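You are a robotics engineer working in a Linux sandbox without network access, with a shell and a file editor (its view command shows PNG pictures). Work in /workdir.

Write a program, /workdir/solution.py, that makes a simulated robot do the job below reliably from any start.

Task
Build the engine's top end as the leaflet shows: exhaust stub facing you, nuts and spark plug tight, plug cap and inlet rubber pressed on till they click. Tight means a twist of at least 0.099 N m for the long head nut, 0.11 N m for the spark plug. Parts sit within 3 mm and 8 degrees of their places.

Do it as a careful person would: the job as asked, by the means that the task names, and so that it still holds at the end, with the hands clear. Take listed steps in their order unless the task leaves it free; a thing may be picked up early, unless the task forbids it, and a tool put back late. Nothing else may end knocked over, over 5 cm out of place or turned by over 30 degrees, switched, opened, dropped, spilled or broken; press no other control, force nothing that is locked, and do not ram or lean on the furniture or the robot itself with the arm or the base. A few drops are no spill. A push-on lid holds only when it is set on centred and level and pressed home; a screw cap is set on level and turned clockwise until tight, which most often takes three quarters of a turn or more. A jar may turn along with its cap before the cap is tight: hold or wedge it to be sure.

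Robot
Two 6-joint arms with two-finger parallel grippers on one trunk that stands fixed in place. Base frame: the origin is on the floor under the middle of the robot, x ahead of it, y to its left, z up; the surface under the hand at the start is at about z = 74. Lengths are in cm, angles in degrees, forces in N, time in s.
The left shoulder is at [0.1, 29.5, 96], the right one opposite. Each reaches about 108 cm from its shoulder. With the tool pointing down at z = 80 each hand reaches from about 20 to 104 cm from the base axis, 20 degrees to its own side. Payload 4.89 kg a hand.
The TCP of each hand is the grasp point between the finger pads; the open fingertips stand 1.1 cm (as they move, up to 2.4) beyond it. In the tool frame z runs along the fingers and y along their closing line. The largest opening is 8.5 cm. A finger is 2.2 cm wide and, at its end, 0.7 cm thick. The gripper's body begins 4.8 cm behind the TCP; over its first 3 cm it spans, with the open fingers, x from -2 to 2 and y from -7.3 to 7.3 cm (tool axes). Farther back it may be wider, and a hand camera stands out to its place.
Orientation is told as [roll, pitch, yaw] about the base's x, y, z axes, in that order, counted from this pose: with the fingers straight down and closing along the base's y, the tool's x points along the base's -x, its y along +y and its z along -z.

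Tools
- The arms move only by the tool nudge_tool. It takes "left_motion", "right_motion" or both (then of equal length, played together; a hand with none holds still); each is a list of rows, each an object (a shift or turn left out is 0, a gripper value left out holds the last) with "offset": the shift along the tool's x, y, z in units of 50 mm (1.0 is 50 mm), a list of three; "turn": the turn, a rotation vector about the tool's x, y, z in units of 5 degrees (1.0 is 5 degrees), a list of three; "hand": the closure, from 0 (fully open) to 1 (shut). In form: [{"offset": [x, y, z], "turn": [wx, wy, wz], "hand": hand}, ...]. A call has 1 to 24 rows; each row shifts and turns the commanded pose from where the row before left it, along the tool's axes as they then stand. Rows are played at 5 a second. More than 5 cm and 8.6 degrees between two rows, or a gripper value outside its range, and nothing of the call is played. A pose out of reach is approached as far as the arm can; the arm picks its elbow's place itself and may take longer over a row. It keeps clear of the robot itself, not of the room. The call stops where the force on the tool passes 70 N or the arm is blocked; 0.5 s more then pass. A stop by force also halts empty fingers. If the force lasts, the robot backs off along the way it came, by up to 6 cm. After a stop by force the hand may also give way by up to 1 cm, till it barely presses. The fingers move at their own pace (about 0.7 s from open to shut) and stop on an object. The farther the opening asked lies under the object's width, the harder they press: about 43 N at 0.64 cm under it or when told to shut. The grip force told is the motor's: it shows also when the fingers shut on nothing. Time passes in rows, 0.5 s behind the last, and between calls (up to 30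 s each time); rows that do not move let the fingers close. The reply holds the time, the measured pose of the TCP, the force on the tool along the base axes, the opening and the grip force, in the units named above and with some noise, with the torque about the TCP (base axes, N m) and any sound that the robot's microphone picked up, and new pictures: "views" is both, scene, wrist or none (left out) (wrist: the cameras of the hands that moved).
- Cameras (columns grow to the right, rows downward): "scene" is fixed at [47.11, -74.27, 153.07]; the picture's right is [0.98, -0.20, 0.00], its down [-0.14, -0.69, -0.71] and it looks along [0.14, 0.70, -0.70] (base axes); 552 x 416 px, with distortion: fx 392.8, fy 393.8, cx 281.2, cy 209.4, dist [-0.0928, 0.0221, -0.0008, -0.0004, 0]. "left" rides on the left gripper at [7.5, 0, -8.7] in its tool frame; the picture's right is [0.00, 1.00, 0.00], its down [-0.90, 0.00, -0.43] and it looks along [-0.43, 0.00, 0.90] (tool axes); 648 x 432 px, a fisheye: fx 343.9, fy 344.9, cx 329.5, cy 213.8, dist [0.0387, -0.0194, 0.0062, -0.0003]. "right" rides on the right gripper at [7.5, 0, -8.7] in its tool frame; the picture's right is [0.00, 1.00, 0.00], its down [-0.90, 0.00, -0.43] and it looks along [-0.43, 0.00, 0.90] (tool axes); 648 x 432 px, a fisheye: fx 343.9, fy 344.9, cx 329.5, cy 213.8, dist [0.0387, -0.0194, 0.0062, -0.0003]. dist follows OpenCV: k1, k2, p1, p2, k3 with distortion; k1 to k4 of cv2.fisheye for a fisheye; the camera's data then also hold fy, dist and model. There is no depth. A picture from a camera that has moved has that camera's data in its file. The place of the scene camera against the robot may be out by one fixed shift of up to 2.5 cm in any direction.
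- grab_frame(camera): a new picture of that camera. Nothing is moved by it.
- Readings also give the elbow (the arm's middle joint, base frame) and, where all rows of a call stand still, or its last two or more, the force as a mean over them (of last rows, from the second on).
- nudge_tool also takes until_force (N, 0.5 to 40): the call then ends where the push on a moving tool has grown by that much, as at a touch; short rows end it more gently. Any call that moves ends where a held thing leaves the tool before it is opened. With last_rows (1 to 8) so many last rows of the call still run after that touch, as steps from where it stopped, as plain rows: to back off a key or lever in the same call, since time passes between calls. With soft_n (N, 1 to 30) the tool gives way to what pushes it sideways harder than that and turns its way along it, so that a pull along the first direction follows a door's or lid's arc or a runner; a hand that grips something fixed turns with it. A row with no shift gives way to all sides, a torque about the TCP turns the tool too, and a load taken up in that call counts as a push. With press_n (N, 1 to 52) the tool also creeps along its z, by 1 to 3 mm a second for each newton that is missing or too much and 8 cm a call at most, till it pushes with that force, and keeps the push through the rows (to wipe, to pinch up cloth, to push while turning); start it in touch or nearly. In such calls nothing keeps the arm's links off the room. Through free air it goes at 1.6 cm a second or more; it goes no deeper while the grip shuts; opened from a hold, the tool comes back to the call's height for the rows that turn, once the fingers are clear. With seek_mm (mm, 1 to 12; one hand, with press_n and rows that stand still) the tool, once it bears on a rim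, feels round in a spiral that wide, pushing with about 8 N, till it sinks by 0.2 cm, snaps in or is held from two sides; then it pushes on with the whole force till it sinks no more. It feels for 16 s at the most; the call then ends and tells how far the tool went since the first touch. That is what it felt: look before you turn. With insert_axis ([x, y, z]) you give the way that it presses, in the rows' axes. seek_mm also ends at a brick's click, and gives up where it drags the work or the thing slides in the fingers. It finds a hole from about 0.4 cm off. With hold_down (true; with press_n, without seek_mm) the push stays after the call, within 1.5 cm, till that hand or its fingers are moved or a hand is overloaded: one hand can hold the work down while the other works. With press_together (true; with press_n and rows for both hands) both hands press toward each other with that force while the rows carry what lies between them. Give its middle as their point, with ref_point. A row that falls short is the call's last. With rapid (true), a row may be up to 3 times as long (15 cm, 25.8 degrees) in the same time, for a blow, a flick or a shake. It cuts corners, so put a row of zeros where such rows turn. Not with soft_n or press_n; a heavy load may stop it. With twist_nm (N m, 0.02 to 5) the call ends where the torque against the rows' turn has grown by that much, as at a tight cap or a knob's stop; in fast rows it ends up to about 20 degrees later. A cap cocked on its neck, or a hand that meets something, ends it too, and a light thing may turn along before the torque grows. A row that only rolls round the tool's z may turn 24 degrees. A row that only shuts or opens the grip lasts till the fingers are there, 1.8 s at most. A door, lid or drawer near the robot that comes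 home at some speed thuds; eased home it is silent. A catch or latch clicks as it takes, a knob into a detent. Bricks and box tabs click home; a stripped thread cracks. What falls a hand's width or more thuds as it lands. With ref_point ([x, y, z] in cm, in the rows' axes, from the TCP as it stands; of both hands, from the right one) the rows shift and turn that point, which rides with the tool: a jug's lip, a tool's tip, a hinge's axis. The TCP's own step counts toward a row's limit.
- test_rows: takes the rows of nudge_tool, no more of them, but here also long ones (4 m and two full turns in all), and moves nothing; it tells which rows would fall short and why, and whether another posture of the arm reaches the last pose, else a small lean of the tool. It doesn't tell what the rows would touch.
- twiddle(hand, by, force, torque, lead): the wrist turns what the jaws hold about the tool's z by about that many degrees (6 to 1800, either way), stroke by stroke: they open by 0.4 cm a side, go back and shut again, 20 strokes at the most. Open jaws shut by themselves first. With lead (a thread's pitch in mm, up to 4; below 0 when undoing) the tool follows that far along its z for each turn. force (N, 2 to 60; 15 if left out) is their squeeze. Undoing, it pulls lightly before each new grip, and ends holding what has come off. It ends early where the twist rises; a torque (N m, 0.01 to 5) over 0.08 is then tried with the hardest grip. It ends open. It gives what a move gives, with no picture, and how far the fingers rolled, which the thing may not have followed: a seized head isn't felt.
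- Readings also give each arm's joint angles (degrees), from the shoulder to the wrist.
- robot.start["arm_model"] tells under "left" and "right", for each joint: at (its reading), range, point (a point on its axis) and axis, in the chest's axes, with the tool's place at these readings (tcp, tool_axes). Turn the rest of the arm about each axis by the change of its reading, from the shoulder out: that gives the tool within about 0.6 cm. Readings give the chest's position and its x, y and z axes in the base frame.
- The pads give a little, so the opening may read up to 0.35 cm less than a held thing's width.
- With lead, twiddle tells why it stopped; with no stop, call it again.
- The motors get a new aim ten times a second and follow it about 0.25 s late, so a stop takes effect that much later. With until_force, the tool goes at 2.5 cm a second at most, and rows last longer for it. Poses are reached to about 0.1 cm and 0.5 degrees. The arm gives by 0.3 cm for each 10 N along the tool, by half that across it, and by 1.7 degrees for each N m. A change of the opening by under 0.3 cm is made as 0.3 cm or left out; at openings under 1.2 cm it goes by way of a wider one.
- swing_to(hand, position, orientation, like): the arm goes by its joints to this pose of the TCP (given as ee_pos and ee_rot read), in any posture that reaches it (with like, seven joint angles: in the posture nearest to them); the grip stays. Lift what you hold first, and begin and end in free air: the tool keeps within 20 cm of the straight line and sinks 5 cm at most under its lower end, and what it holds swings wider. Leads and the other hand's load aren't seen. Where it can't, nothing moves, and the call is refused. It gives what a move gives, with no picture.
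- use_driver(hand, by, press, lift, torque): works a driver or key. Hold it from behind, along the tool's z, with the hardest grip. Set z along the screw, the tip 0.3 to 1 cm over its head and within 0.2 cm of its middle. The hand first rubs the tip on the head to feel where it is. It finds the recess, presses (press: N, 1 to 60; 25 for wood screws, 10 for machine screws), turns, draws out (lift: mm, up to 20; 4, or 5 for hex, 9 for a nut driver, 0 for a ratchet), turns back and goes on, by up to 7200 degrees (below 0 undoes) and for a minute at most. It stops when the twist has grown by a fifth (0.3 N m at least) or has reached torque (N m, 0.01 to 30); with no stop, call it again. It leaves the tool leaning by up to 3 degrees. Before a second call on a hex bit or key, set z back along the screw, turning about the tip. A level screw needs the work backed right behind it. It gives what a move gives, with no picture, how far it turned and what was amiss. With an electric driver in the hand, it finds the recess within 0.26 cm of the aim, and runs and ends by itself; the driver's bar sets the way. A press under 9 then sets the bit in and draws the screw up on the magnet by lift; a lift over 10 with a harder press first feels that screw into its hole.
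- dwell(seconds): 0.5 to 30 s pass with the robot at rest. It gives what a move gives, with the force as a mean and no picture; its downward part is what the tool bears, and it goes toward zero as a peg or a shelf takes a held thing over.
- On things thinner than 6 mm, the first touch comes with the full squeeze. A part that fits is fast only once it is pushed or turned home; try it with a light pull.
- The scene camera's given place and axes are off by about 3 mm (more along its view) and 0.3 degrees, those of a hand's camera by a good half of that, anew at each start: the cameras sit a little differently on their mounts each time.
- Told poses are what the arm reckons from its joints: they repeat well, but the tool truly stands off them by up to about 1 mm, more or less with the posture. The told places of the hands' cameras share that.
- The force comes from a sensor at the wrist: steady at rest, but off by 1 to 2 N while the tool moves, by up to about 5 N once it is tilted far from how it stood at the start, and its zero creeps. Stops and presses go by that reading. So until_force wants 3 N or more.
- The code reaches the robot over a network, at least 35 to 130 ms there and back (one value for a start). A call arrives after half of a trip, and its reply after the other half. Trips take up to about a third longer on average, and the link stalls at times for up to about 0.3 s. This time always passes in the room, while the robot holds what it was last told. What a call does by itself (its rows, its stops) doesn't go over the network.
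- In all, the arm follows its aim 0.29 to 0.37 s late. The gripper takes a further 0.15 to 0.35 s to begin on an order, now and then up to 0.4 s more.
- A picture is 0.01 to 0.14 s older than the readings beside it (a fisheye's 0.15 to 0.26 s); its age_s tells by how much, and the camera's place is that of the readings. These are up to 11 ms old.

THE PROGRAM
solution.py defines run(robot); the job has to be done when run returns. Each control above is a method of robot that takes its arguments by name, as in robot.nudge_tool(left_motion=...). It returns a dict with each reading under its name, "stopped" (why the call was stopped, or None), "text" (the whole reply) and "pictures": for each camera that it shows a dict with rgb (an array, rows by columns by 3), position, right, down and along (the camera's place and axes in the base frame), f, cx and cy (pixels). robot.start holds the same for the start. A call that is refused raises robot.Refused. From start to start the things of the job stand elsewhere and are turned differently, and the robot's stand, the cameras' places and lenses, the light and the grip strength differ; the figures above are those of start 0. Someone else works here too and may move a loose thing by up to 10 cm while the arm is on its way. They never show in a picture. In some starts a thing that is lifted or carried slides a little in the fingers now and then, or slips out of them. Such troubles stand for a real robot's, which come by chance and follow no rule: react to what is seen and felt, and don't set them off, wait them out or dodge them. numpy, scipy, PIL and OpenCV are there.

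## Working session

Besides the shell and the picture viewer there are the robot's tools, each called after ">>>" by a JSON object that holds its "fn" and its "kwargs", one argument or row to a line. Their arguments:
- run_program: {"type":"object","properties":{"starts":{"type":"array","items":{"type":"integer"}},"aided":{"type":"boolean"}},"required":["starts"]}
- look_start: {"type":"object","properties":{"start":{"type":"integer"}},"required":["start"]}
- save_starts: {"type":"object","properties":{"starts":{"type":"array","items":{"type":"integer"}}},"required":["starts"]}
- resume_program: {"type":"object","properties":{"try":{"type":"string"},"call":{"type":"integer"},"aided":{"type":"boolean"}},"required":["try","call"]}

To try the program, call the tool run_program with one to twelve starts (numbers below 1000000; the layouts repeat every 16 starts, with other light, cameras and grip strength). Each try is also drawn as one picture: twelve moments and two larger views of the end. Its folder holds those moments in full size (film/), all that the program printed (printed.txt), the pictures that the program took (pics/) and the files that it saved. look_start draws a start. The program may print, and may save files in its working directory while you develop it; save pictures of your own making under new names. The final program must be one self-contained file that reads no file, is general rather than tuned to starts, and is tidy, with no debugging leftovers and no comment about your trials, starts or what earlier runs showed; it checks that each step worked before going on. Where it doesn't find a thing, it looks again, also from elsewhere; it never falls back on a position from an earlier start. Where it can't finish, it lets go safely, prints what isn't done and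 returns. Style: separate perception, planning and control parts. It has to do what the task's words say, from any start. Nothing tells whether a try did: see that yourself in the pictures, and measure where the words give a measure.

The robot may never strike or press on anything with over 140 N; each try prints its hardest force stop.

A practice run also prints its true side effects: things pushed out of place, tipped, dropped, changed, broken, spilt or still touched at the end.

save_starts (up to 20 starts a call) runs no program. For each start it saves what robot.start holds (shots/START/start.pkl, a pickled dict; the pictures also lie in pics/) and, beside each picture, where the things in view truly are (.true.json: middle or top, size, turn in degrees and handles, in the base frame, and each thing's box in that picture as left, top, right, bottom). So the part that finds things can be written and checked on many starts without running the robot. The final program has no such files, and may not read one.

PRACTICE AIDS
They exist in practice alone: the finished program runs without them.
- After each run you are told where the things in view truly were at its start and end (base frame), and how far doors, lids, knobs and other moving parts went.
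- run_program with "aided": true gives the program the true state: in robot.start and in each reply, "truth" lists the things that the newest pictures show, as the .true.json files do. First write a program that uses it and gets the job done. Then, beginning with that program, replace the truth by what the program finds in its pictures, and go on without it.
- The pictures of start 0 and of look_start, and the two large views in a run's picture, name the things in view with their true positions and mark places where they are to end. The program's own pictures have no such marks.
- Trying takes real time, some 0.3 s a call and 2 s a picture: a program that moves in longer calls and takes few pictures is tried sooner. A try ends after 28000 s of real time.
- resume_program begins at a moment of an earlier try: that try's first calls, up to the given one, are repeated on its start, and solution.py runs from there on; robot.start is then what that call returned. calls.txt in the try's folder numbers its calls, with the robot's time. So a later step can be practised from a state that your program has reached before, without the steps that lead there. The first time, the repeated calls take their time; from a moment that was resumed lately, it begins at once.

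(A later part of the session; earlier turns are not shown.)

```bash
cd /workdir && cat src/e_plan1.py src/e_plan2_sight.py src/e_plan3_grasp.py
```

```text
# ======================================================================================
# Planning: the arms' kinematics, and ways that keep clear of things
# ======================================================================================

def swept_angle(start, end, axis):
    return np.arctan2(np.sum(np.cross(start, end) * axis, -1), np.sum(start * end, -1))


class Kinematics:
    """An arm whose joints 2 to 4 are parallel, in the posture family (elbow up) in which it starts."""

    MARGINS = np.array([5, 5, 8, 6, 6, 3])

    def __init__(self, model, chest):
        real = [i for i, (low, high) in enumerate(model['range']) if high > low]
        self.real = real
        self.rest = np.array(model['at'], float)[real]
        self.low, self.high = np.array(model['range'], float)[real].T
        self.points = apply(chest, np.array(model['point'])[real])
        self.axes = unit(np.array(model['axis'])[real] @ chest[:3, :3].T)
        self.tool = chest @ pose(model['tcp'], nearest_rotation(np.array(model['tool_axes']).T))
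        self.wrist = self.points[5] + self.axes[5] * ((self.points[4] - self.points[5]) @ self.axes[5])
        elbow, forearm_end, knuckle = self.points[2:5]
        spheres = [(1, *(self.points[1] + k * (elbow - self.points[0])), 7.0) for k in (0.5, 0.75, 1)]
        spheres += [(2, *(elbow + k * (forearm_end - elbow)), 5.5) for k in np.linspace(0, 1, 8)]
        spheres += [(3, *(forearm_end + k * (knuckle - forearm_end)), 4.6) for k in (0.35, 0.7)]
        spheres += [(3, *(knuckle + k * (self.wrist - knuckle)), 4.6) for k in (-0.22, 0.1, 0.4, 0.7)]
        spheres += [(4, *(self.wrist + k * self.tool[:3, 2]), 4.6) for k in (-2.2, 1, 4.2)]
        self.spheres = np.array(spheres)

    def links(self, joints):
        """How each link has moved from where it was at the start, for rows of joint angles."""
        angles = np.radians(np.atleast_2d(joints) - self.rest)
        motion, motions = np.eye(4), []
        for point, axis, angle in zip(self.points, self.axes, angles.T):
            step = np.tile(np.eye(4), (len(angle), 1, 1))
            step[:, :3, :3] = Rotation.from_rotvec(angle[:, None] * axis).as_matrix()
            step[:, :3, 3] = point - step[:, :3, :3] @ point
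            motion = motion @ step
            motions.append(motion)
        return np.stack(motions, 1)

    def tools(self, joints):
        return self.links(joints)[:, 5] @ self.tool

    def body(self, joints, hand):
        """Centres and radii of spheres that cover the arm and the spheres `hand` on its tool."""
        links = self.links(joints)
        frames = np.concatenate([links[:, self.spheres[:, 0].astype(int)],
                                 np.repeat(links[:, 5:] @ self.tool, len(hand), 1)], 1)
        spheres = np.vstack([self.spheres[:, 1:], hand])
        return np.einsum('nsij,sj->nsi', frames[..., :3, :3], spheres[:, :3]) + frames[..., :3, 3], spheres[:, 3]

    def solve(self, tools):
        """Joint angles for each tool pose; a row of NaN where the arm does not get there."""
        tools = np.concatenate([self.tool[None], np.reshape(tools, (-1, 4, 4))])
        across, along = tools[:, :3, 0], tools[:, :3, 2]
        wrist = tools[:, :3, :3] @ apply(inverse(self.tool), self.wrist) + tools[:, :3, 3] - self.points[0]
        bearing = np.arctan2(wrist[:, 1], wrist[:, 0])
        side = np.sign(np.cross(wrist[0], self.axes[1])[2])
        with np.errstate(invalid='ignore'):
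            slew = bearing + side * np.arccos(wrist[0] @ self.axes[1] / np.hypot(wrist[:, 0], wrist[:, 1]))
            normal = np.c_[np.cos(slew), np.sin(slew), np.zeros(len(slew))]
            link = self.wrist - self.points[4]
            fifth = unit(np.cross(normal, along))
            fifth *= np.sign(fifth[0] @ link)

            def in_plane(vectors):
                return np.sum(vectors * np.cross(Z, normal), 1) + 1j * vectors[..., 2]
            reach = in_plane(wrist - np.linalg.norm(link) * fifth)
            upper = in_plane(self.points[2] - self.points[0])[0]
            fore = reach[0] - upper
            bend = np.arccos((abs(reach) ** 2 - abs(upper) ** 2 - abs(fore) ** 2) / (2 * abs(upper * fore)))
            bend = np.sign(np.angle(fore / upper)) * (bend - bend[0])
            lift = np.angle(reach / (upper + fore * np.exp(1j * bend)))
            angles = np.c_[slew, lift, bend, np.angle(in_plane(fifth)) - lift - bend,
                           swept_angle(normal, along, fifth), swept_angle(fifth, across, along)]
            senses = np.sign(np.sum(self.axes * [Z, normal[0], normal[0], normal[0], fifth[0], along[0]], 1))
            middle = (self.low + self.high) / 2
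            joints = middle + wrap(self.rest + np.degrees(angles[1:] - angles[0]) * senses - middle)
            good = np.all((joints >= self.low + self.MARGINS) & (joints <= self.high - self.MARGINS), 1)
            good &= np.abs(np.sum(normal * along, 1))[1:] < 0.95
        return np.where(good[:, None], joints, np.nan)


class Obstacles:
    """The table, things given as (shape, pose), and spheres."""

    def __init__(self, table, things, centres=np.zeros((0, 3)), radii=np.zeros(0)):
        self.table, self.things, self.centres, self.radii = table, things, centres, radii

    def clearance(self, centres, radii, enough=4.0):
        """For each row of spheres, its least distance from anything, up to `enough`."""
        least = np.minimum((centres[..., 2] - radii - self.table).min(1), enough)
        for shape, place in self.things:
            least = np.minimum(least, (shape.distance(apply(inverse(place), centres), radii + enough) - radii).min(1))
        for centre, radius in zip(self.centres, self.radii):
            least = np.minimum(least, (np.linalg.norm(centres - centre, axis=-1) - radii).min(1) - radius)
        return least


class Planner:
    """Plans for one arm, whose tool carries the spheres `hand`, among obstacles."""

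    WEIGHTS = np.array([1.5, 1.3, 1, 0.6, 0.5, 0.3])

    def __init__(self, kinematics, hand, obstacles):
        self.kinematics, self.hand, self.obstacles = kinematics, hand, obstacles

    def clearance(self, joints):
        joints = np.atleast_2d(joints)
        result = np.full(len(joints), -np.inf)
        reached = np.flatnonzero(~np.isnan(joints).any(1))
        for first in range(0, len(reached), 500):
            some = reached[first:first + 500]
            result[some] = self.obstacles.clearance(*self.kinematics.body(joints[some], self.hand))
        return result

    def free(self, start, end, margins):
        """Whether the straight way between two postures keeps margins that grow from both ends on."""
        count = int(np.abs((end - start) * self.WEIGHTS).max() / 1.5) + 2
        joints = np.linspace(start, end, count)
        tips = self.kinematics.tools(joints)[:, :3, 3]
        wanted = np.minimum.reduce([np.full(count, 3.0),
                                    margins[0] + 0.25 * np.linalg.norm(tips - tips[0], axis=1),
                                    margins[1] + 0.25 * np.linalg.norm(tips - tips[-1], axis=1)])
        return bool(np.all(self.clearance(joints) >= wanted - 0.05))

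    def route(self, start, end):
        """Postures from start to end with free straight ways between them, or None."""
        rooms = np.minimum(self.clearance([start, end]), 3.0)
        first, last = rooms - 0.2 * np.abs(rooms) - 0.05
        if self.free(start, end, (first, last)):
            return [start, end]
        exits = self.detours(start, first)
        entries = self.detours(end, last)
        for out, back in sorted(itertools.product(exits, entries), key=lambda pair: self.length(start, *pair, end))[:150]:
            if self.free(out, back, (first if out is start else 3.0, last if back is end else 3.0)):
                return [start] + [q for q in (out, back) if q is not start and q is not end] + [end]
        return None

    def detours(self, joints, margin):
        """The posture itself, and freely reached postures above it and nearer to the arm's base."""
        tool = self.kinematics.tools(joints)[0]
        inward = unit((self.kinematics.points[0] - tool[:3, 3]) * [1, 1, 0])
        offsets = [up * Z + back * inward + aside * np.cross(Z, inward)
                   for up in (0, 8, 16, 26, 36) for back in (0, 8, 18, 30) for aside in (-12, 0, 12)]
        trials = self.kinematics.solve([moved(tool, offset) for offset in offsets])
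        trials = trials[self.clearance(trials) >= 3.0]
        return [joints] + [q for q in trials if self.free(joints, q, (margin, 3.0))]

    @classmethod
    def length(cls, *postures):
        return float(np.linalg.norm(np.diff(postures, axis=0) * cls.WEIGHTS, axis=1).sum())


# ======================================================================================
# Planning: where to look from
# ======================================================================================

def camera_poses(eyes, target, aside=6.0):
    """Camera poses at each eye, in every roll, with the target a little off the middle, away from the fingers."""
    cameras = []
    for eye in eyes:
        ahead = unit(target - eye)
        for roll in range(0, 360, 30):
            right = unit(np.cross(level(roll), ahead))
            cameras.append(pose(eye, np.c_[right, np.cross(ahead, right), ahead]))
    return np.array(cameras) @ turn(X, -aside)


def vantages(planner, mount, joints, target, eyes, costs, hiders=()):
    """Tool poses from which the camera has a free sight of the target, the handiest first."""
    eyes, costs = np.asarray(eyes), np.asarray(costs, float)
    rim = target + np.r_[[np.zeros(3)], np.c_[circle(0.9, corners=4), np.zeros(4)]]
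    costs = costs + [3 * np.mean(hidden_by(hiders, rim, eye)) for eye in eyes]
    tools = camera_poses(eyes, target) @ inverse(mount)
    postures = planner.kinematics.solve(tools)
    costs = np.repeat(costs, len(tools) // len(eyes)) + np.linalg.norm((postures - joints) * Planner.WEIGHTS, axis=1) / 200
    order = [i for i in np.argsort(costs) if np.isfinite(costs[i])]
    for first in range(0, len(order), 40):
        batch = order[first:first + 40]
        yield from (tools[i] for i, room in zip(batch, planner.clearance(postures[batch])) if room >= 2.0)


def close_eyes(target, distance, taken):
    """Places for the camera round a target, with their costs; those far from the views already taken are cheap."""
    eyes, costs = [], []
    for farther, slant, bearing in itertools.product((0, 4, 9), (12, 25, 38, 50), range(0, 360, 30)):
        way = apply(turn(level(bearing), slant), Z)
        apart = min((angle_between(way, view.eye - target) for view in taken), default=90)
        eyes.append(target + (distance + farther) * way)
        costs.append(farther / 10 + abs(slant - 25) / 50 + max(0, 38 - apart) / 12)
    return eyes, costs


# ======================================================================================
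# Planning: how to take a part, set it in its place and turn it
# ======================================================================================

@dataclass(frozen=True)
class Handle:
    """Where the fingers close on a part that stands upright."""
    width: float          # what the jaws close on
    height: float         # the spot between the pads ...
    depth: float          # ... and how far below it the fingers may reach
    leans: tuple          # how the fingers may lean about their closing line
    aside: float = 0.0    # a part with a bore is taken by its wall, this far from its middle
    bare: float = 0.0     # taken from the side, this much of its foot stays clear of the fingers
    squeeze: float = 0.0  # the opening asked for


HANDLES = {RUBBER: Handle(3.56, 2.1, 0.9, (0, 15, 30), bare=0.6, squeeze=3.1),
           DOWEL: Handle(1.12, 1.1, 0.85, (24, 32, 0), bare=-0.3),
           GREEN: Handle(2.23, 0.1, 0.3, (0,), aside=3.27),
           BARREL: Handle(2.77, 6.2, 0.9, (0, 10), aside=3.42),
           COPPER: Handle(1.94, 0.1, 0.27, (0,), aside=3.03),
           HEAD: Handle(2.81, 2.05, 0.62, (0, 10, 20)),
           WASHER: Handle(1.6, 0.1, 0.52, (0, 14, 26)),
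           NUT: Handle(1.4, 2.1, 1.1, (0, 15, 30), bare=0.75),
           PLUG: Handle(1.12, 4.0, 1.1, (0, 15, 30), bare=2.9),
           CAP: Handle(2.0, 3.3, 1.3, (0, 15, 30), bare=1.5)}


@dataclass
class Grip:
    part: np.ndarray        # the part's pose, or one that looks the same
    tool: np.ndarray
    width: float
    cost: float
    span: float = 0.0       # given if the part may turn as the jaws close: what they have to open round
    opening: float = 0.0
    back: np.ndarray = None  # the direction from which the hand comes

    @property
    def hold(self):
        return inverse(self.tool) @ self.part


def pinch(frame, lean, depth, width):
    """The tool closing along the frame's y on its origin, the lowest corner of the fingers `depth` below that."""
    sine, cosine = math.sin(math.radians(abs(lean))), math.cos(math.radians(lean))
    beside = min(1.1, 0.5 * depth / max(sine, 1e-6))
    beyond = (depth - beside * sine) / cosine
    return frame @ DOWN @ turn(Y, lean) @ shift(x=math.copysign(1.1 - beside, lean), z=beyond - fingertip(width))


def fingertips_on(frame, lean, width):
    """The tool closing along the frame's y, with the lowest part of its rounded fingertips at the origin."""
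    return frame @ DOWN @ turn(Y, lean) @ shift(x=0.8 * np.sign(lean), z=-fingertip(width))


def both_ways(leans):
    return sorted({sign * lean for lean in leans for sign in (-1, 1)})


def standing_grips(kind, part, floor):
    handle = HANDLES[kind]
    depth = handle.depth if kind.radius else min(handle.depth, max(part[2, 3] - floor, 0) + handle.height - 0.02)
    step = 90 if handle.aside else 180 if kind is HEAD else 15
    leans = handle.leans if depth > 0.4 else [0]
    for yaw, side, lean in itertools.product(range(0, 360, step), both_ways([handle.aside]), both_ways(leans)):
        frame = part @ turn(Z, yaw) @ shift(0, side, handle.height)
        cost = 0.1 * handle.leans.index(abs(lean)) + 0.05 * (lean < 0) + 2 * abs(frame[2, 1])
        yield Grip(part, pinch(frame, lean, depth, handle.width), handle.width, cost)


def lying_grips(kind, part):
    """Grips from the side that lean toward the part's top."""
    handle, axis = HANDLES[kind], part[:3, 2]
    depth = min(kind.radius - 0.12, 1.3)
    for roll, sense, lean in itertools.product((0, -12, 12), (-1, 1), (30, 40, 20, 10, 50)):
        frame = pose(part[:3, 3], np.c_[sense * axis, unit(np.cross(Z, sense * axis)), unit(Z - axis[2] * axis)])
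        lower_finger = (handle.width / 2 + 1.0) * math.sin(math.radians(abs(roll)))
        tool = pinch(frame @ turn(X, roll), sense * lean, depth - lower_finger, handle.width)
        corners = apply(inverse(part) @ tool, [(x, 0, fingertip(handle.width)) for x in (-1.1, 1.1)])
        cost = abs(roll) / 20 + abs(lean - 33) / 60 + 0.35 * (sense > 0)
        if depth - lower_finger > 0.35:
            yield Grip(part, moved(tool, (handle.bare - corners[:, 2].min()) * axis), handle.width, cost)


def moving_grips(thing):
    """Grips from all sides on a small part, which only serve to move it."""
    kind, axis = thing.kind, thing.pose[:3, 2]
    width, depth = HANDLES[kind].width, min(kind.radius - 0.12, 1.3)
    ends = both_ways((0, 0.3 * kind.height)) if abs(axis[2]) < 0.7 else [0]
    for yaw, lean, roll, end in itertools.product(np.arange(0, 360, 22.5), both_ways(range(0, 61, 12)), (0, -10, 10), ends):
        frame = upright(thing.middle + end * axis, heading(axis) + yaw) @ turn(X, roll)
        along = min(abs(frame[:3, 1] @ axis), 1.0)
        across = math.sqrt(1 - along ** 2)
        span = round(2 * (kind.height * along + 2 * kind.radius * across) + 0.2) / 2
        bite = depth - (span / 2 + 1.1) * math.sin(math.radians(abs(roll)))
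        if bite > 0.1 and (along < 0.5 or not end):
            cost = 1 + abs(lean) / 60 + 1.5 * along * across + abs(roll) / 20 + 0.4 * (end != 0)
            yield Grip(thing.pose, pinch(frame, lean, bite, width), width, cost, span)


def shunning(grips, failures):
    """The grips, dearer where they are like a tool pose that has failed."""
    def alike(tool, other):
        return gap(tool, other)[0] < 2 and abs(tool[:3, 1] @ other[:3, 1]) > 0.92 and tool[:3, 2] @ other[:3, 2] > 0.95
    return [replace(grip, cost=grip.cost + 0.6 * sum(alike(grip.tool, other) for other in failures)) for grip in grips]


def grips_of(thing, floor):
    """The ways to take a thing for fitting, the best first. A plain tube may go on with either end."""
    kind, parts = thing.kind, [thing.pose]
    if kind in (RUBBER, DOWEL, NUT):
        parts.append(thing.pose @ shift(z=kind.height) @ turn(X, 180))
    grips = []
    for part in parts:
        if part[2, 2] > 0.7:
            grips += standing_grips(kind, part, floor)
        elif part[2, 2] > -0.7:
            grips += lying_grips(kind, part)
    return sorted(grips, key=lambda grip: grip.cost)


def way_out(tool, back, length=5.0):
    """Tool poses that rise a little and then draw back."""
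    return [moved(tool, offset) for offset in (0 * Z, 0.5 * Z, *(0.8 * Z + k * length * back for k in (0, 0.3, 0.6, 1)))]


def rooms_along(planner, ways):
    """The clearance at each pose of some ways of equal length; minus infinity past a block or where the joints can't follow."""
    ways = np.asarray(ways)
    joints = planner.kinematics.solve(ways).reshape(*ways.shape[:2], -1)
    with np.errstate(invalid='ignore'):
        free = np.abs(np.diff(joints, axis=1)).max((1, 2)) < 60
    rooms = np.full(ways.shape[:2], -np.inf)
    for k in range(ways.shape[1]):
        rooms[free, k] = planner.clearance(joints[free, k])
        free &= rooms[:, k] > -0.25
    return rooms, joints


def strain(joints):
    """A cost for a posture in which the arm is nearly stretched out."""
    return max(0.0, 1 - joints[2] / 40)


def clear_grips(planner_for, grips, joints):
    """Those of the grips that the hand can come to, each with its opening and way, the best first.

    planner_for(widths, small) gives a planner for these openings among the large things, or among the small ones.
    """
    found = []
    for (width, span), play in itertools.product({(grip.width, grip.span) for grip in grips}, (1.4, 0.8)):
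        options = [replace(grip, opening=min((span or width) + play, FULL_OPENING), back=back) for grip in grips
                   if grip.span == span for back in ([Z] if grip.tool[2, 2] < -0.99 else [Z, -grip.tool[:3, 2]])]
        ways = [way_out(grip.tool, grip.back) for grip in options]
        rooms, postures = rooms_along(planner_for((width, options[0].opening), False), ways)
        good = np.flatnonzero(rooms.min(1) > -0.06)
        if len(good):
            crowding = rooms_along(planner_for((options[0].opening,), True), np.take(ways, good, 0))[0].min(1)
            for i, beside in zip(good, crowding):
                options[i].cost += (2 * max(0, 0.5 - rooms[i, 1:].min()) + 0.5 * (rooms[i, 0] < 0) + 0.3 * (play < 1)
                                    + 1.5 * ramp(-beside, -0.4, 0.2) + 0.5 * strain(postures[i, 0])
                                    + Planner.length(joints, postures[i, -1]) / 1500)
                found.append(options[i])
    return sorted(found, key=lambda grip: grip.cost)


@dataclass
class Setting:
    frame: np.ndarray   # the part's pose on the crankcase, at height 0
    opening: float
    back: np.ndarray
    cost: float

    def tool(self, engine, height, hold):
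        return engine @ shift(z=height) @ self.frame @ inverse(hold)


HOVER = 2.0


def settings_for(planner_for, place, engine, hold, width, joints):
    """The ways in which a held part can be lowered into its place and let go, the best first."""
    kind = place.kind
    tips = [(0, 0)] + [(way, lean) for lean in {WASHER: (6, 12), COPPER: (3,), GREEN: (3,)}.get(kind, ()) for way in range(-45, 46, 45)]
    frames = [(shift(*place.spot) @ turn(level(way + 270), lean) @ turn(Z, yaw), lean / 12)
              for way, lean in tips for yaw in np.arange(0, 360, 15 if kind.period < 90 else kind.period)]
    opening = width + (1.3 if HANDLES[kind].aside or kind is RUBBER else 0.9)
    options, ways = [], []
    for frame, cost in frames:
        setting = Setting(frame, opening, Z, cost)
        down = [setting.tool(engine, height, hold) for height in np.linspace(place.entry + HOVER, place.release, 5)]
        for back in [Z] + ([-down[-1][:3, 2]] if kind.radius else []):
            options.append(replace(setting, back=back))
            ways.append(down + [moved(down[-1], k * back) for k in (1.5, 3, 5)])
    rooms, postures = rooms_along(planner_for((width, opening), False), ways)
    found = []
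    for setting, room, posture in zip(options, rooms, postures):
        if room.min() > -0.06:
            setting.cost += (2 * max(0, 0.5 - room.min()) + 0.1 * max(0, 1.5 - room[-1]) + 0.5 * strain(posture[0])
                             + Planner.length(joints, posture[0]) / 1000)
            found.append(setting)
    return sorted(found, key=lambda setting: setting.cost)


def direct_grips(planner_for, grips, place, engine, joints):
    """Those of the clear grips in which the part can go straight to its place, the best first."""
    costs, found = {}, []
    for grip in grips:
        alike = tuple(np.round(grip.hold[:3, 0 if place.kind.period == 360 else 2:], 1).flat)
        if alike not in costs:
            settings = settings_for(planner_for, place, engine, grip.hold, grip.width, joints)
            costs[alike] = settings[0].cost if settings else None
        if costs[alike] is not None:
            found.append(replace(grip, cost=grip.cost + costs[alike]))
    return sorted(found, key=lambda grip: grip.cost)


def free_spots(world, near, size):
    """Spots on the bare table, clear of its edge and of the things on it, the nearest first."""
    spots = np.r_[near[:2], world.table] + lattice(45, 3)
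    room = np.min([shape.distance(apply(inverse(place), spots + height * Z)) - 0.3 * height
                   for shape, place in world.placed() for height in (0.5, 4, 8)]
                  + [[world.inland(spot) - 2 for spot in spots]], 0) - size
    costs = np.linalg.norm(spots - near, axis=1) / 30 + np.maximum(6 - room, 0)
    return [spots[i] for i in np.argsort(costs) if room[i] > 1.5]


def grips_at(spot, grip, floor):
    """A grip that was made on a floor at this height, carried over to a spot and turned in several ways."""
    foot = apply(grip.tool, (0, 0, fingertip(grip.width)))
    moves = (upright(spot, yaw) @ shift(-foot[0], -foot[1], -floor) for yaw in range(0, 360, 45))
    return [replace(grip, part=move @ grip.part, tool=move @ grip.tool, cost=0.0) for move in moves]


DOWEL_OVERLAP, ASTRIDE_STUD = 0.5, 0.5


def seated_grips(thing):
    """Grips on the end of a seated dowel, whose stud passes beside the hand."""
    width, top = HANDLES[DOWEL].width, thing.pose @ shift(z=DOWEL.height - DOWEL_OVERLAP)
    return [Grip(thing.pose, fingertips_on(top @ turn(Z, yaw), lean, width), width, abs(abs(lean) - 24) / 60)
            for yaw in range(0, 360, 15) for lean in both_ways((22, 30, 40))]


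def pushes_for(planner_for, thing, joints):
    """Tool poses with the fingertips just above a part's top, the best first."""
    width = 2.2 if thing.kind is RUBBER else 0.0
    top = thing.pose @ shift(z=thing.kind.height + 1.5)
    options = [Grip(thing.pose, fingertips_on(top @ turn(Z, yaw), lean, width), width, abs(lean) / 15, opening=width, back=Z)
               for yaw in range(0, 360, 30) for lean in both_ways((0, 8, 16, 25))]
    ways = [[moved(push.tool, -1.8 * Z)] + way_out(push.tool, Z) for push in options]
    rooms, postures = rooms_along(planner_for((width,), False), ways)
    return sorted((replace(push, cost=push.cost + strain(posture[-1]) + Planner.length(joints, posture[-1]) / 1000)
                   for push, room, posture in zip(options, rooms, postures) if room.min() > 0), key=lambda push: push.cost)


@dataclass(frozen=True)
class Thread:
    """How a part is screwed on."""
    flats: float   # its width across the flats
    height: float  # how far above its seat the fingers end
    pace: float    # degrees a row

    @property
    def opening(self):
        return self.flats * 2 / math.sqrt(3) + 0.9


THREADS = {NUT: Thread(1.3, 1.8, 24.0), PLUG: Thread(2.1, 1.7, 15.0)}


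@dataclass
class Stroke:
    """The way of the fingers clockwise round a screwed part, by `sweep`."""
    axis: np.ndarray  # the part's frame at the stroke's start
    grip: np.ndarray  # the tool in that frame
    sweep: float
    cost: float
    back = Z

    @property
    def upright(self):
        return self.grip[2, 2] < -0.999

    def tool(self, angle):
        return self.axis @ turn(Z, -angle) @ self.grip

    def angle_of(self, tool):
        return wrap(-heading((inverse(self.axis) @ tool @ inverse(self.grip))[:3, 0]) - 60) + 60


def strokes_for(planner_for, seat, thread, joints):
    """The strokes that can turn a part whose seat is at this pose, the best first."""
    options = [Stroke(seat @ turn(Z, start), pinch(shift(z=thread.height + 0.8), lean, 0.8, thread.flats), sweep,
                      0.3 * (lean != 0) + abs(lean) / 40 + (120 - sweep) / 60)
               for lean in both_ways((0, 8, 14, 22, 30)) for sweep in (120, 90, 60) for start in range(0, 360, 15)]
    ways = [[stroke.tool(share * (stroke.sweep + 8)) for share in np.linspace(1, 0, 9)] + way_out(stroke.tool(0), Z)[3:]
            for stroke in options]
    rooms, postures = rooms_along(planner_for((thread.flats, thread.opening), False), ways)
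    return sorted((replace(stroke, cost=stroke.cost + 2 * max(0, 0.4 - room.min()) + 1.5 * max(map(strain, posture[:9]))
                           + Planner.length(joints, posture[-1]) / 1000)
                   for stroke, room, posture in zip(options, rooms, postures) if room.min() > 0), key=lambda stroke: stroke.cost)


def load_spheres(kind, hold):
    """Spheres in the tool frame that cover a held part."""
    low, high = kind.shape.box
    radius = min(0.7, kind.height / 2 + 0.2)
    spans = [np.linspace(a + 0.5 * radius, b - 0.5 * radius, math.ceil((b - a) / 2.4) + 1) for a, b in zip(low, high)]
    points = apply(hold, list(itertools.product(*spans)))
    return np.c_[points, np.full(len(points), radius)]
```

```bash
cd /workdir && cat src/f_control.py src/g_scout.py
```

```text
# ======================================================================================
# Control: the link to the robot, one arm with its gripper and camera, and both arms
# ======================================================================================

class Setback(Exception):
    """A step did not go as it was meant to."""


class Link:
    """Calls the robot, keeps its newest readings and counts the clicks that it hears."""

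    def __init__(self, robot):
        self.robot, self.readings, self.clicks = robot, dict(robot.start), 0

    def call(self, name, **arguments):
        try:
            reply = getattr(self.robot, name)(**arguments)
        except self.robot.Refused as refusal:
            raise Setback(f'{name} was refused: {refusal}') from None
        self.readings.update(reply)
        heard = ' '.join(line for line in reply['text'].splitlines() if line.startswith('heard'))
        self.clicks += 'snap' in heard or 'click' in heard
        return reply


@dataclass
class Load:
    kind: Kind
    grip: Grip        # how and where it was taken
    hold: np.ndarray  # its pose in the tool frame
    width: float


class Arm:
    ROWS = 24

    def __init__(self, link, side):
        self.link, self.side = link, side
        start = link.readings
        chest = pose(start['chest position'], np.array(start['chest axes']).T)
        self.kinematics = Kinematics(start['arm_model'][side], chest)
        shoulder = self.kinematics.points[0]
        self.parked = self.kinematics.solve(pose(shoulder * [1, 1.1, 1] + (38, 0, 16)) @ DOWN)[0]
        self.mount = CAMERA_MOUNT
        self.aim = self.tool
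        self.load = None

    def reading(self, name):
        return np.array(self.link.readings[f'{self.side}_{name}'], float)

    @property
    def tool(self):
        spin = Rotation.from_euler('xyz', self.reading('ee_rot'), degrees=True).as_matrix()
        return pose(self.reading('ee_pos'), spin) @ DOWN

    @property
    def joints(self):
        return self.reading('joint angles')[self.kinematics.real]

    @property
    def width(self):
        return float(self.reading('width'))

    @property
    def force(self):
        return self.reading('contact_force')

    def grips(self, width, widest=0.0):
        """Whether the jaws bear on something about this wide, or up to `widest`."""
        play = 0.33 + 0.04 * width
        return width - play < self.width < max(width, widest) + play and self.reading('grasp_force') > 0.5

    @staticmethod
    def closure(width):
        return float(np.interp(width, [0, 0.83, 1.73, 2.52, 4.25, 6.44, 8.53], [1, 0.9, 0.8, 0.7, 0.5, 0.25, 0]))

    @staticmethod
    def row(start, end):
        step = inverse(start) @ end
        spin = Rotation.from_matrix(step[:3, :3]).as_rotvec(degrees=True)
        return {'offset': (step[:3, 3] / 5).round(8).tolist(), 'turn': (spin / 5).round(8).tolist()}

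    def rows(self, tools):
        return [self.row(start, end) for start, end in zip([self.aim, *tools], tools)]

    def play(self, rows, **options):
        """Plays rows until they are through or the robot stops; gives the last reply."""
        reply = None
        for first in range(0, len(rows), self.ROWS):
            batch = rows[first:first + self.ROWS]
            reply = self.link.call('nudge_tool', **{f'{self.side}_motion': batch}, **options)
            for row in batch:
                spin = Rotation.from_rotvec(5 * np.array(row.get('turn', (0, 0, 0))), degrees=True).as_matrix()
                self.aim = self.aim @ pose(5 * np.array(row.get('offset', (0, 0, 0))), spin)
            if reply['stopped'] or 'press_n' in options:
                self.aim = self.tool
                break
        return reply

    def trim(self):
        """Draws the reckoned aim toward the measured pose; for a tool that is at rest in free air."""
        distance, angle = gap(self.aim, self.tool)
        self.aim = blend(self.aim, self.tool, 1.0 if distance > 0.2 or angle > 0.5 else 0.35)

    @staticmethod
    def steps(start, target, step, spin=7.5):
        distance, angle = gap(start, target)
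        count = max(1, math.ceil(distance / step), math.ceil(angle / spin))
        return [blend(start, target, (k + 1) / count) for k in range(count)]

    def slide(self, *targets, step=1.5, **options):
        """Goes straight from pose to pose; gives the reply."""
        tools = [self.aim]
        for target in targets:
            tools += self.steps(tools[-1], target, step)
        return self.play(self.rows(tools[1:]), **options)

    def settle(self, target, within=0.05, tries=3):
        """Comes down onto a pose, anew if the joints, which stick a little, leave the tool beside it."""
        self.slide(target)
        for _ in range(tries):
            self.trim()
            if flat_distance(self.tool[:3, 3], target[:3, 3]) < within and gap(self.tool, target)[0] < 0.12:
                break
            self.slide(moved(target, 0.4 * Z), target)

    def follow(self, route, target, width=None):
        """Goes through the postures of a route and on to the pose `target`; jaws close first, or open last."""
        self.trim()
        tools = [self.aim]
        for start, end in zip(route, route[1:]):
            fine = self.kinematics.tools(np.linspace(start, end, 60))
            distance, angle = np.sum([gap(a, b) for a, b in zip(fine, fine[1:])], 0)
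            count = math.ceil(max(distance / 3.6, angle / 6.5, np.abs(end - start)[:3].max() / 6)) + 1
            shares = np.cumsum(np.r_[0.5, np.ones(count - 1), 0.5]) / count
            for tool in self.kinematics.tools(start + shares[:, None] * (end - start)):
                tools += self.steps(tools[-1], tool, 4.8, 8.4)
        rows = self.rows(tools[1:] + self.steps(tools[-1], target, 4.8, 8.4))
        if width is not None and width < self.width:
            rows[0]['hand'] = self.closure(width)
        elif width is not None:
            rows.append({'hand': self.closure(width)})
        reply = self.play(rows)
        self.trim()
        if not reply['stopped'] and 0.4 < gap(self.tool, target)[0] < 2:
            reply = self.slide(target)
        if reply['stopped'] or gap(self.tool, target)[0] > 1:
            raise Setback(f'the {self.side} arm did not get through ({reply["stopped"]})')

    def set_width(self, width):
        return self.play([{'hand': self.closure(width)}, {}])

    def press(self, force, rows=8, **options):
        """Pushes straight down; gives the reply."""
        return self.play([{}] * rows, press_n=force, insert_axis=(self.tool[:3, :3].T @ -Z).tolist(), **options)

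    def ease(self):
        """Takes the push off a tool that bears on something."""
        for _ in range(4):
            if self.force[2] > 4:
                self.slide(moved(self.aim, 0.035 * self.force[2] * Z))
        self.aim = self.tool

    def wait(self, seconds=0.5):
        return self.link.call('dwell', seconds=seconds)

    def twist(self, point):
        """The torque on the tool about the upright through a point."""
        return float(self.reading('wrist_torque')[2] + np.cross((self.tool[:3, 3] - point) / 100, self.force)[2])

    def look(self):
        """A picture taken at rest."""
        self.wait()
        picture = self.link.call('grab_frame', camera=self.side)['pictures'][self.side]
        axes = nearest_rotation(np.array([picture['right'], picture['down'], picture['along']]).T)
        tool = pose(self.reading('ee_pos'), axes @ CAMERA_MOUNT[:3, :3].T)
        return View(picture, tool @ self.mount, tool, self.width)


class Crew:
    """Moves the two arms among the things on the table: one at a time, while the other is parked."""

    def __init__(self, link, world):
        self.link, self.world = link, world
        self.arms = [Arm(link, side) for side in ('left', 'right')]

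    def other(self, arm):
        return self.arms[arm is self.arms[0]]

    def planner(self, arm, widths, things, floor=None, parking=False):
        other = self.other(arm)
        centres, radii = other.kinematics.body(other.joints if parking else other.parked, hand_spheres(FULL_OPENING)[-6:])
        placed = [(thing.kind.shape, thing.pose) for thing in things]
        return Planner(arm.kinematics, np.vstack([hand_spheres(width) for width in widths]),
                       Obstacles(floor or self.world.table, placed, centres[0], radii + 2))

    def planners(self, arm, without=()):
        """Gives planners for some openings among the large things, or among the small ones."""
        things = [thing for thing in self.world.things if thing not in without]
        return lambda widths, small: self.planner(arm, widths, [thing for thing in things if thing.small == small],
                                                  self.world.table - 10 * small)

    def travel(self, arm, tools, width=None, floor=None, parking=False):
        """Goes to the first of these tool poses to which there is a free way, and gives its index."""
        if not parking:
            self.park(self.other(arm))
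        planner = self.planner(arm, [min(arm.width, width or arm.width)], self.world.things, floor, parking)
        if arm.load:
            planner.hand = np.vstack([planner.hand, load_spheres(arm.load.kind, arm.load.hold)])
        for index, tool in enumerate(itertools.islice(tools, 6)):
            route = planner.route(arm.joints, arm.kinematics.solve(tool)[0])
            if route:
                arm.follow(route, tool, width)
                return index
        raise Setback(f'the {arm.side} arm has no free way')

    def park(self, arm):
        if np.abs(arm.joints - arm.parked).max() > 3:
            self.travel(arm, arm.kinematics.tools(arm.parked), parking=True)


# ======================================================================================
# Control: taking the pictures that perception needs
# ======================================================================================

TABLE = 74.0
STOCK = {ENGINE: 1, LEAFLET: 1, BOARD: 1, RACK: 1, BARREL: 1, HEAD: 1, GREEN: 1, COPPER: 1,
         RUBBER: 1, CAP: 1, NUT: 4, PLUG: 1, WASHER: 4, DOWEL: 2}


class Scout:
    """Looks for things with the hand cameras and keeps the world up to date."""

    AREA = (-34, -68), (34, 52)
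    OUTLOOKS = {'left': [((-16, 0), (-26, 4)), ((14, 4), (8, 14)), ((6, 26), (0, 30)), ((-16, 26), (-24, 28))],
                'right': [((-16, -16), (-24, -18)), ((14, -10), (8, -20)), ((8, -40), (0, -42)), ((-16, -40), (-24, -42))]}

    def __init__(self, crew):
        self.crew, self.world = crew, crew.world
        self.guesses, self.blanks = [], []
        self.surveys = 0

    def view_from(self, arm, target, eyes, costs, floor=None):
        planner = self.crew.planner(arm, [FULL_OPENING], self.world.things, floor)
        tools = vantages(planner, arm.mount, arm.joints, target, eyes, costs, self.world.relief())
        self.crew.travel(arm, tools, FULL_OPENING, floor)
        return arm.look()

    def close_views(self, arm, target, distance, taken=()):
        """Two views of a point from different sides."""
        views = []
        for _ in range(2):
            views.append(self.view_from(arm, target, *close_eyes(target, distance, [*taken, *views])))
        return views

    def overviews(self, middle):
        """Views from high up that cover the table round `middle`; each survey takes them from other places."""
        aside = 9 * min(self.surveys, 1) * level(130 * self.surveys)
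        offsets = lattice(15, 5, (-3, 0, 4))
        floor = None if self.world.loose(ENGINE) else self.world.table + 27.5
        self.surveys += 1
        views = []
        for arm in self.crew.arms:
            for target, eye in self.OUTLOOKS[arm.side]:
                with contextlib.suppress(Setback):
                    views.append((arm, self.view_from(arm, middle + (*target, 0), middle + (*eye, 40) + aside + offsets,
                                                      np.linalg.norm(offsets, axis=1) / 12, floor)))
        return views

    def begin(self):
        """Measures the cameras' seats and finds the crankcase, and then all else."""
        views = [(arm, arm.look()) for arm in self.crew.arms]
        middle = np.r_[np.mean([arm.kinematics.points[0][:2] for arm in self.crew.arms], 0) + (68, 0), self.world.table]
        engines = detect(ENGINE, Mosaic([view for _, view in views], middle[:2] - 33, middle[:2] + 33, self.world.table), self.world, 1)
        if engines and engines[0].belief > 0.05:
            middle = engines[0].pose[:3, 3]
        for _ in range(3):
            views += self.overviews(middle)
            for arm in self.crew.arms:
                own = [view for bearer, view in views if bearer is arm]
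                arm.mount = measure_mount([view for view in own if view.width > FULL_OPENING - 0.2] or own)
                for view in own:
                    view.seat(arm.mount)
            self.take_stock([view for _, view in views], middle, STOCK)
            if self.world.loose(ENGINE):
                return
        raise Setback('the crankcase was not found')

    def take_stock(self, views, middle, kinds):
        """Finds anew the loose things of these kinds; the less likely finds are kept as guesses."""
        world = self.world
        world.things = [thing for thing in world.things if thing.fitted or thing.kind not in kinds]
        self.guesses = [thing for thing in self.guesses if thing.kind not in kinds]
        mosaic = Mosaic(views, *(middle[:2] + self.AREA), world.table)
        world.outline = mosaic.table_outline(world.table)
        for kind in kinds:
            wanted = STOCK[kind] - sum(thing.kind is kind for thing in world.things)
            found = detect(kind, mosaic, world, wanted + (4 if kind.radius or kind is WASHER else 1)) if wanted > 0 else []
            for thing in found:
                thing.contrast *= 0.4 ** sum(other is kind and flat_distance(spot, thing.middle) < 1.2 for other, spot in self.blanks)
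                if not kind.height:
                    thing.pose = upright((*thing.pose[:2, 3], world.table), heading(thing.pose[:3, 0]))
            found = sorted((thing for thing in found if thing.belief > 0.04), key=lambda thing: -thing.belief)
            world.things += found[:wanted]
            self.guesses += found[wanted:]

    def candidates(self, kind):
        """Loose things that may be of this kind, the likeliest first; looks again if none is known."""
        guesses = [thing for thing in self.guesses if thing.kind is kind and thing.belief > 0.1]
        if guesses and not self.world.loose(kind):
            self.guesses.remove(guesses[0])
            self.world.things.append(guesses[0])
        if not self.world.loose(kind):
            middle = self.world.engine[:3, 3]
            self.take_stock([view for _, view in self.overviews(middle)], middle, [kind for kind in STOCK if kind.height])
        if not self.world.loose(kind):
            raise Setback(f'no {kind.name} was found')
        return sorted(self.world.loose(kind), key=lambda thing: -thing.belief)

    def close_up(self, arm, thing):
        """Looks closely at a thing, or for it nearby if it has been moved; gives it as it is now."""
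        world, views = self.world, []
        for _ in range(4):
            views += self.close_views(arm, thing.middle, (19 if thing.small else 25) + 3 * len(views), views)
            world.things.remove(thing)
            mosaic = Mosaic(views, thing.middle[:2] - 17, thing.middle[:2] + 17, world.table)
            found = min(filter(is_sure, detect(thing.kind, mosaic, world, 3)), default=None,
                        key=lambda other: flat_distance(other.middle, thing.middle) - 30 * other.belief)
            if not found and len(views) > 2:
                self.blanks.append((thing.kind, thing.middle))
                break
            world.things.append(found or thing)
            if found and flat_distance(found.middle, thing.middle) < 2.5:
                return found
            if found:
                thing, views = found, []
        raise Setback(f'the {thing.kind.name} is not where it seemed to be')
```

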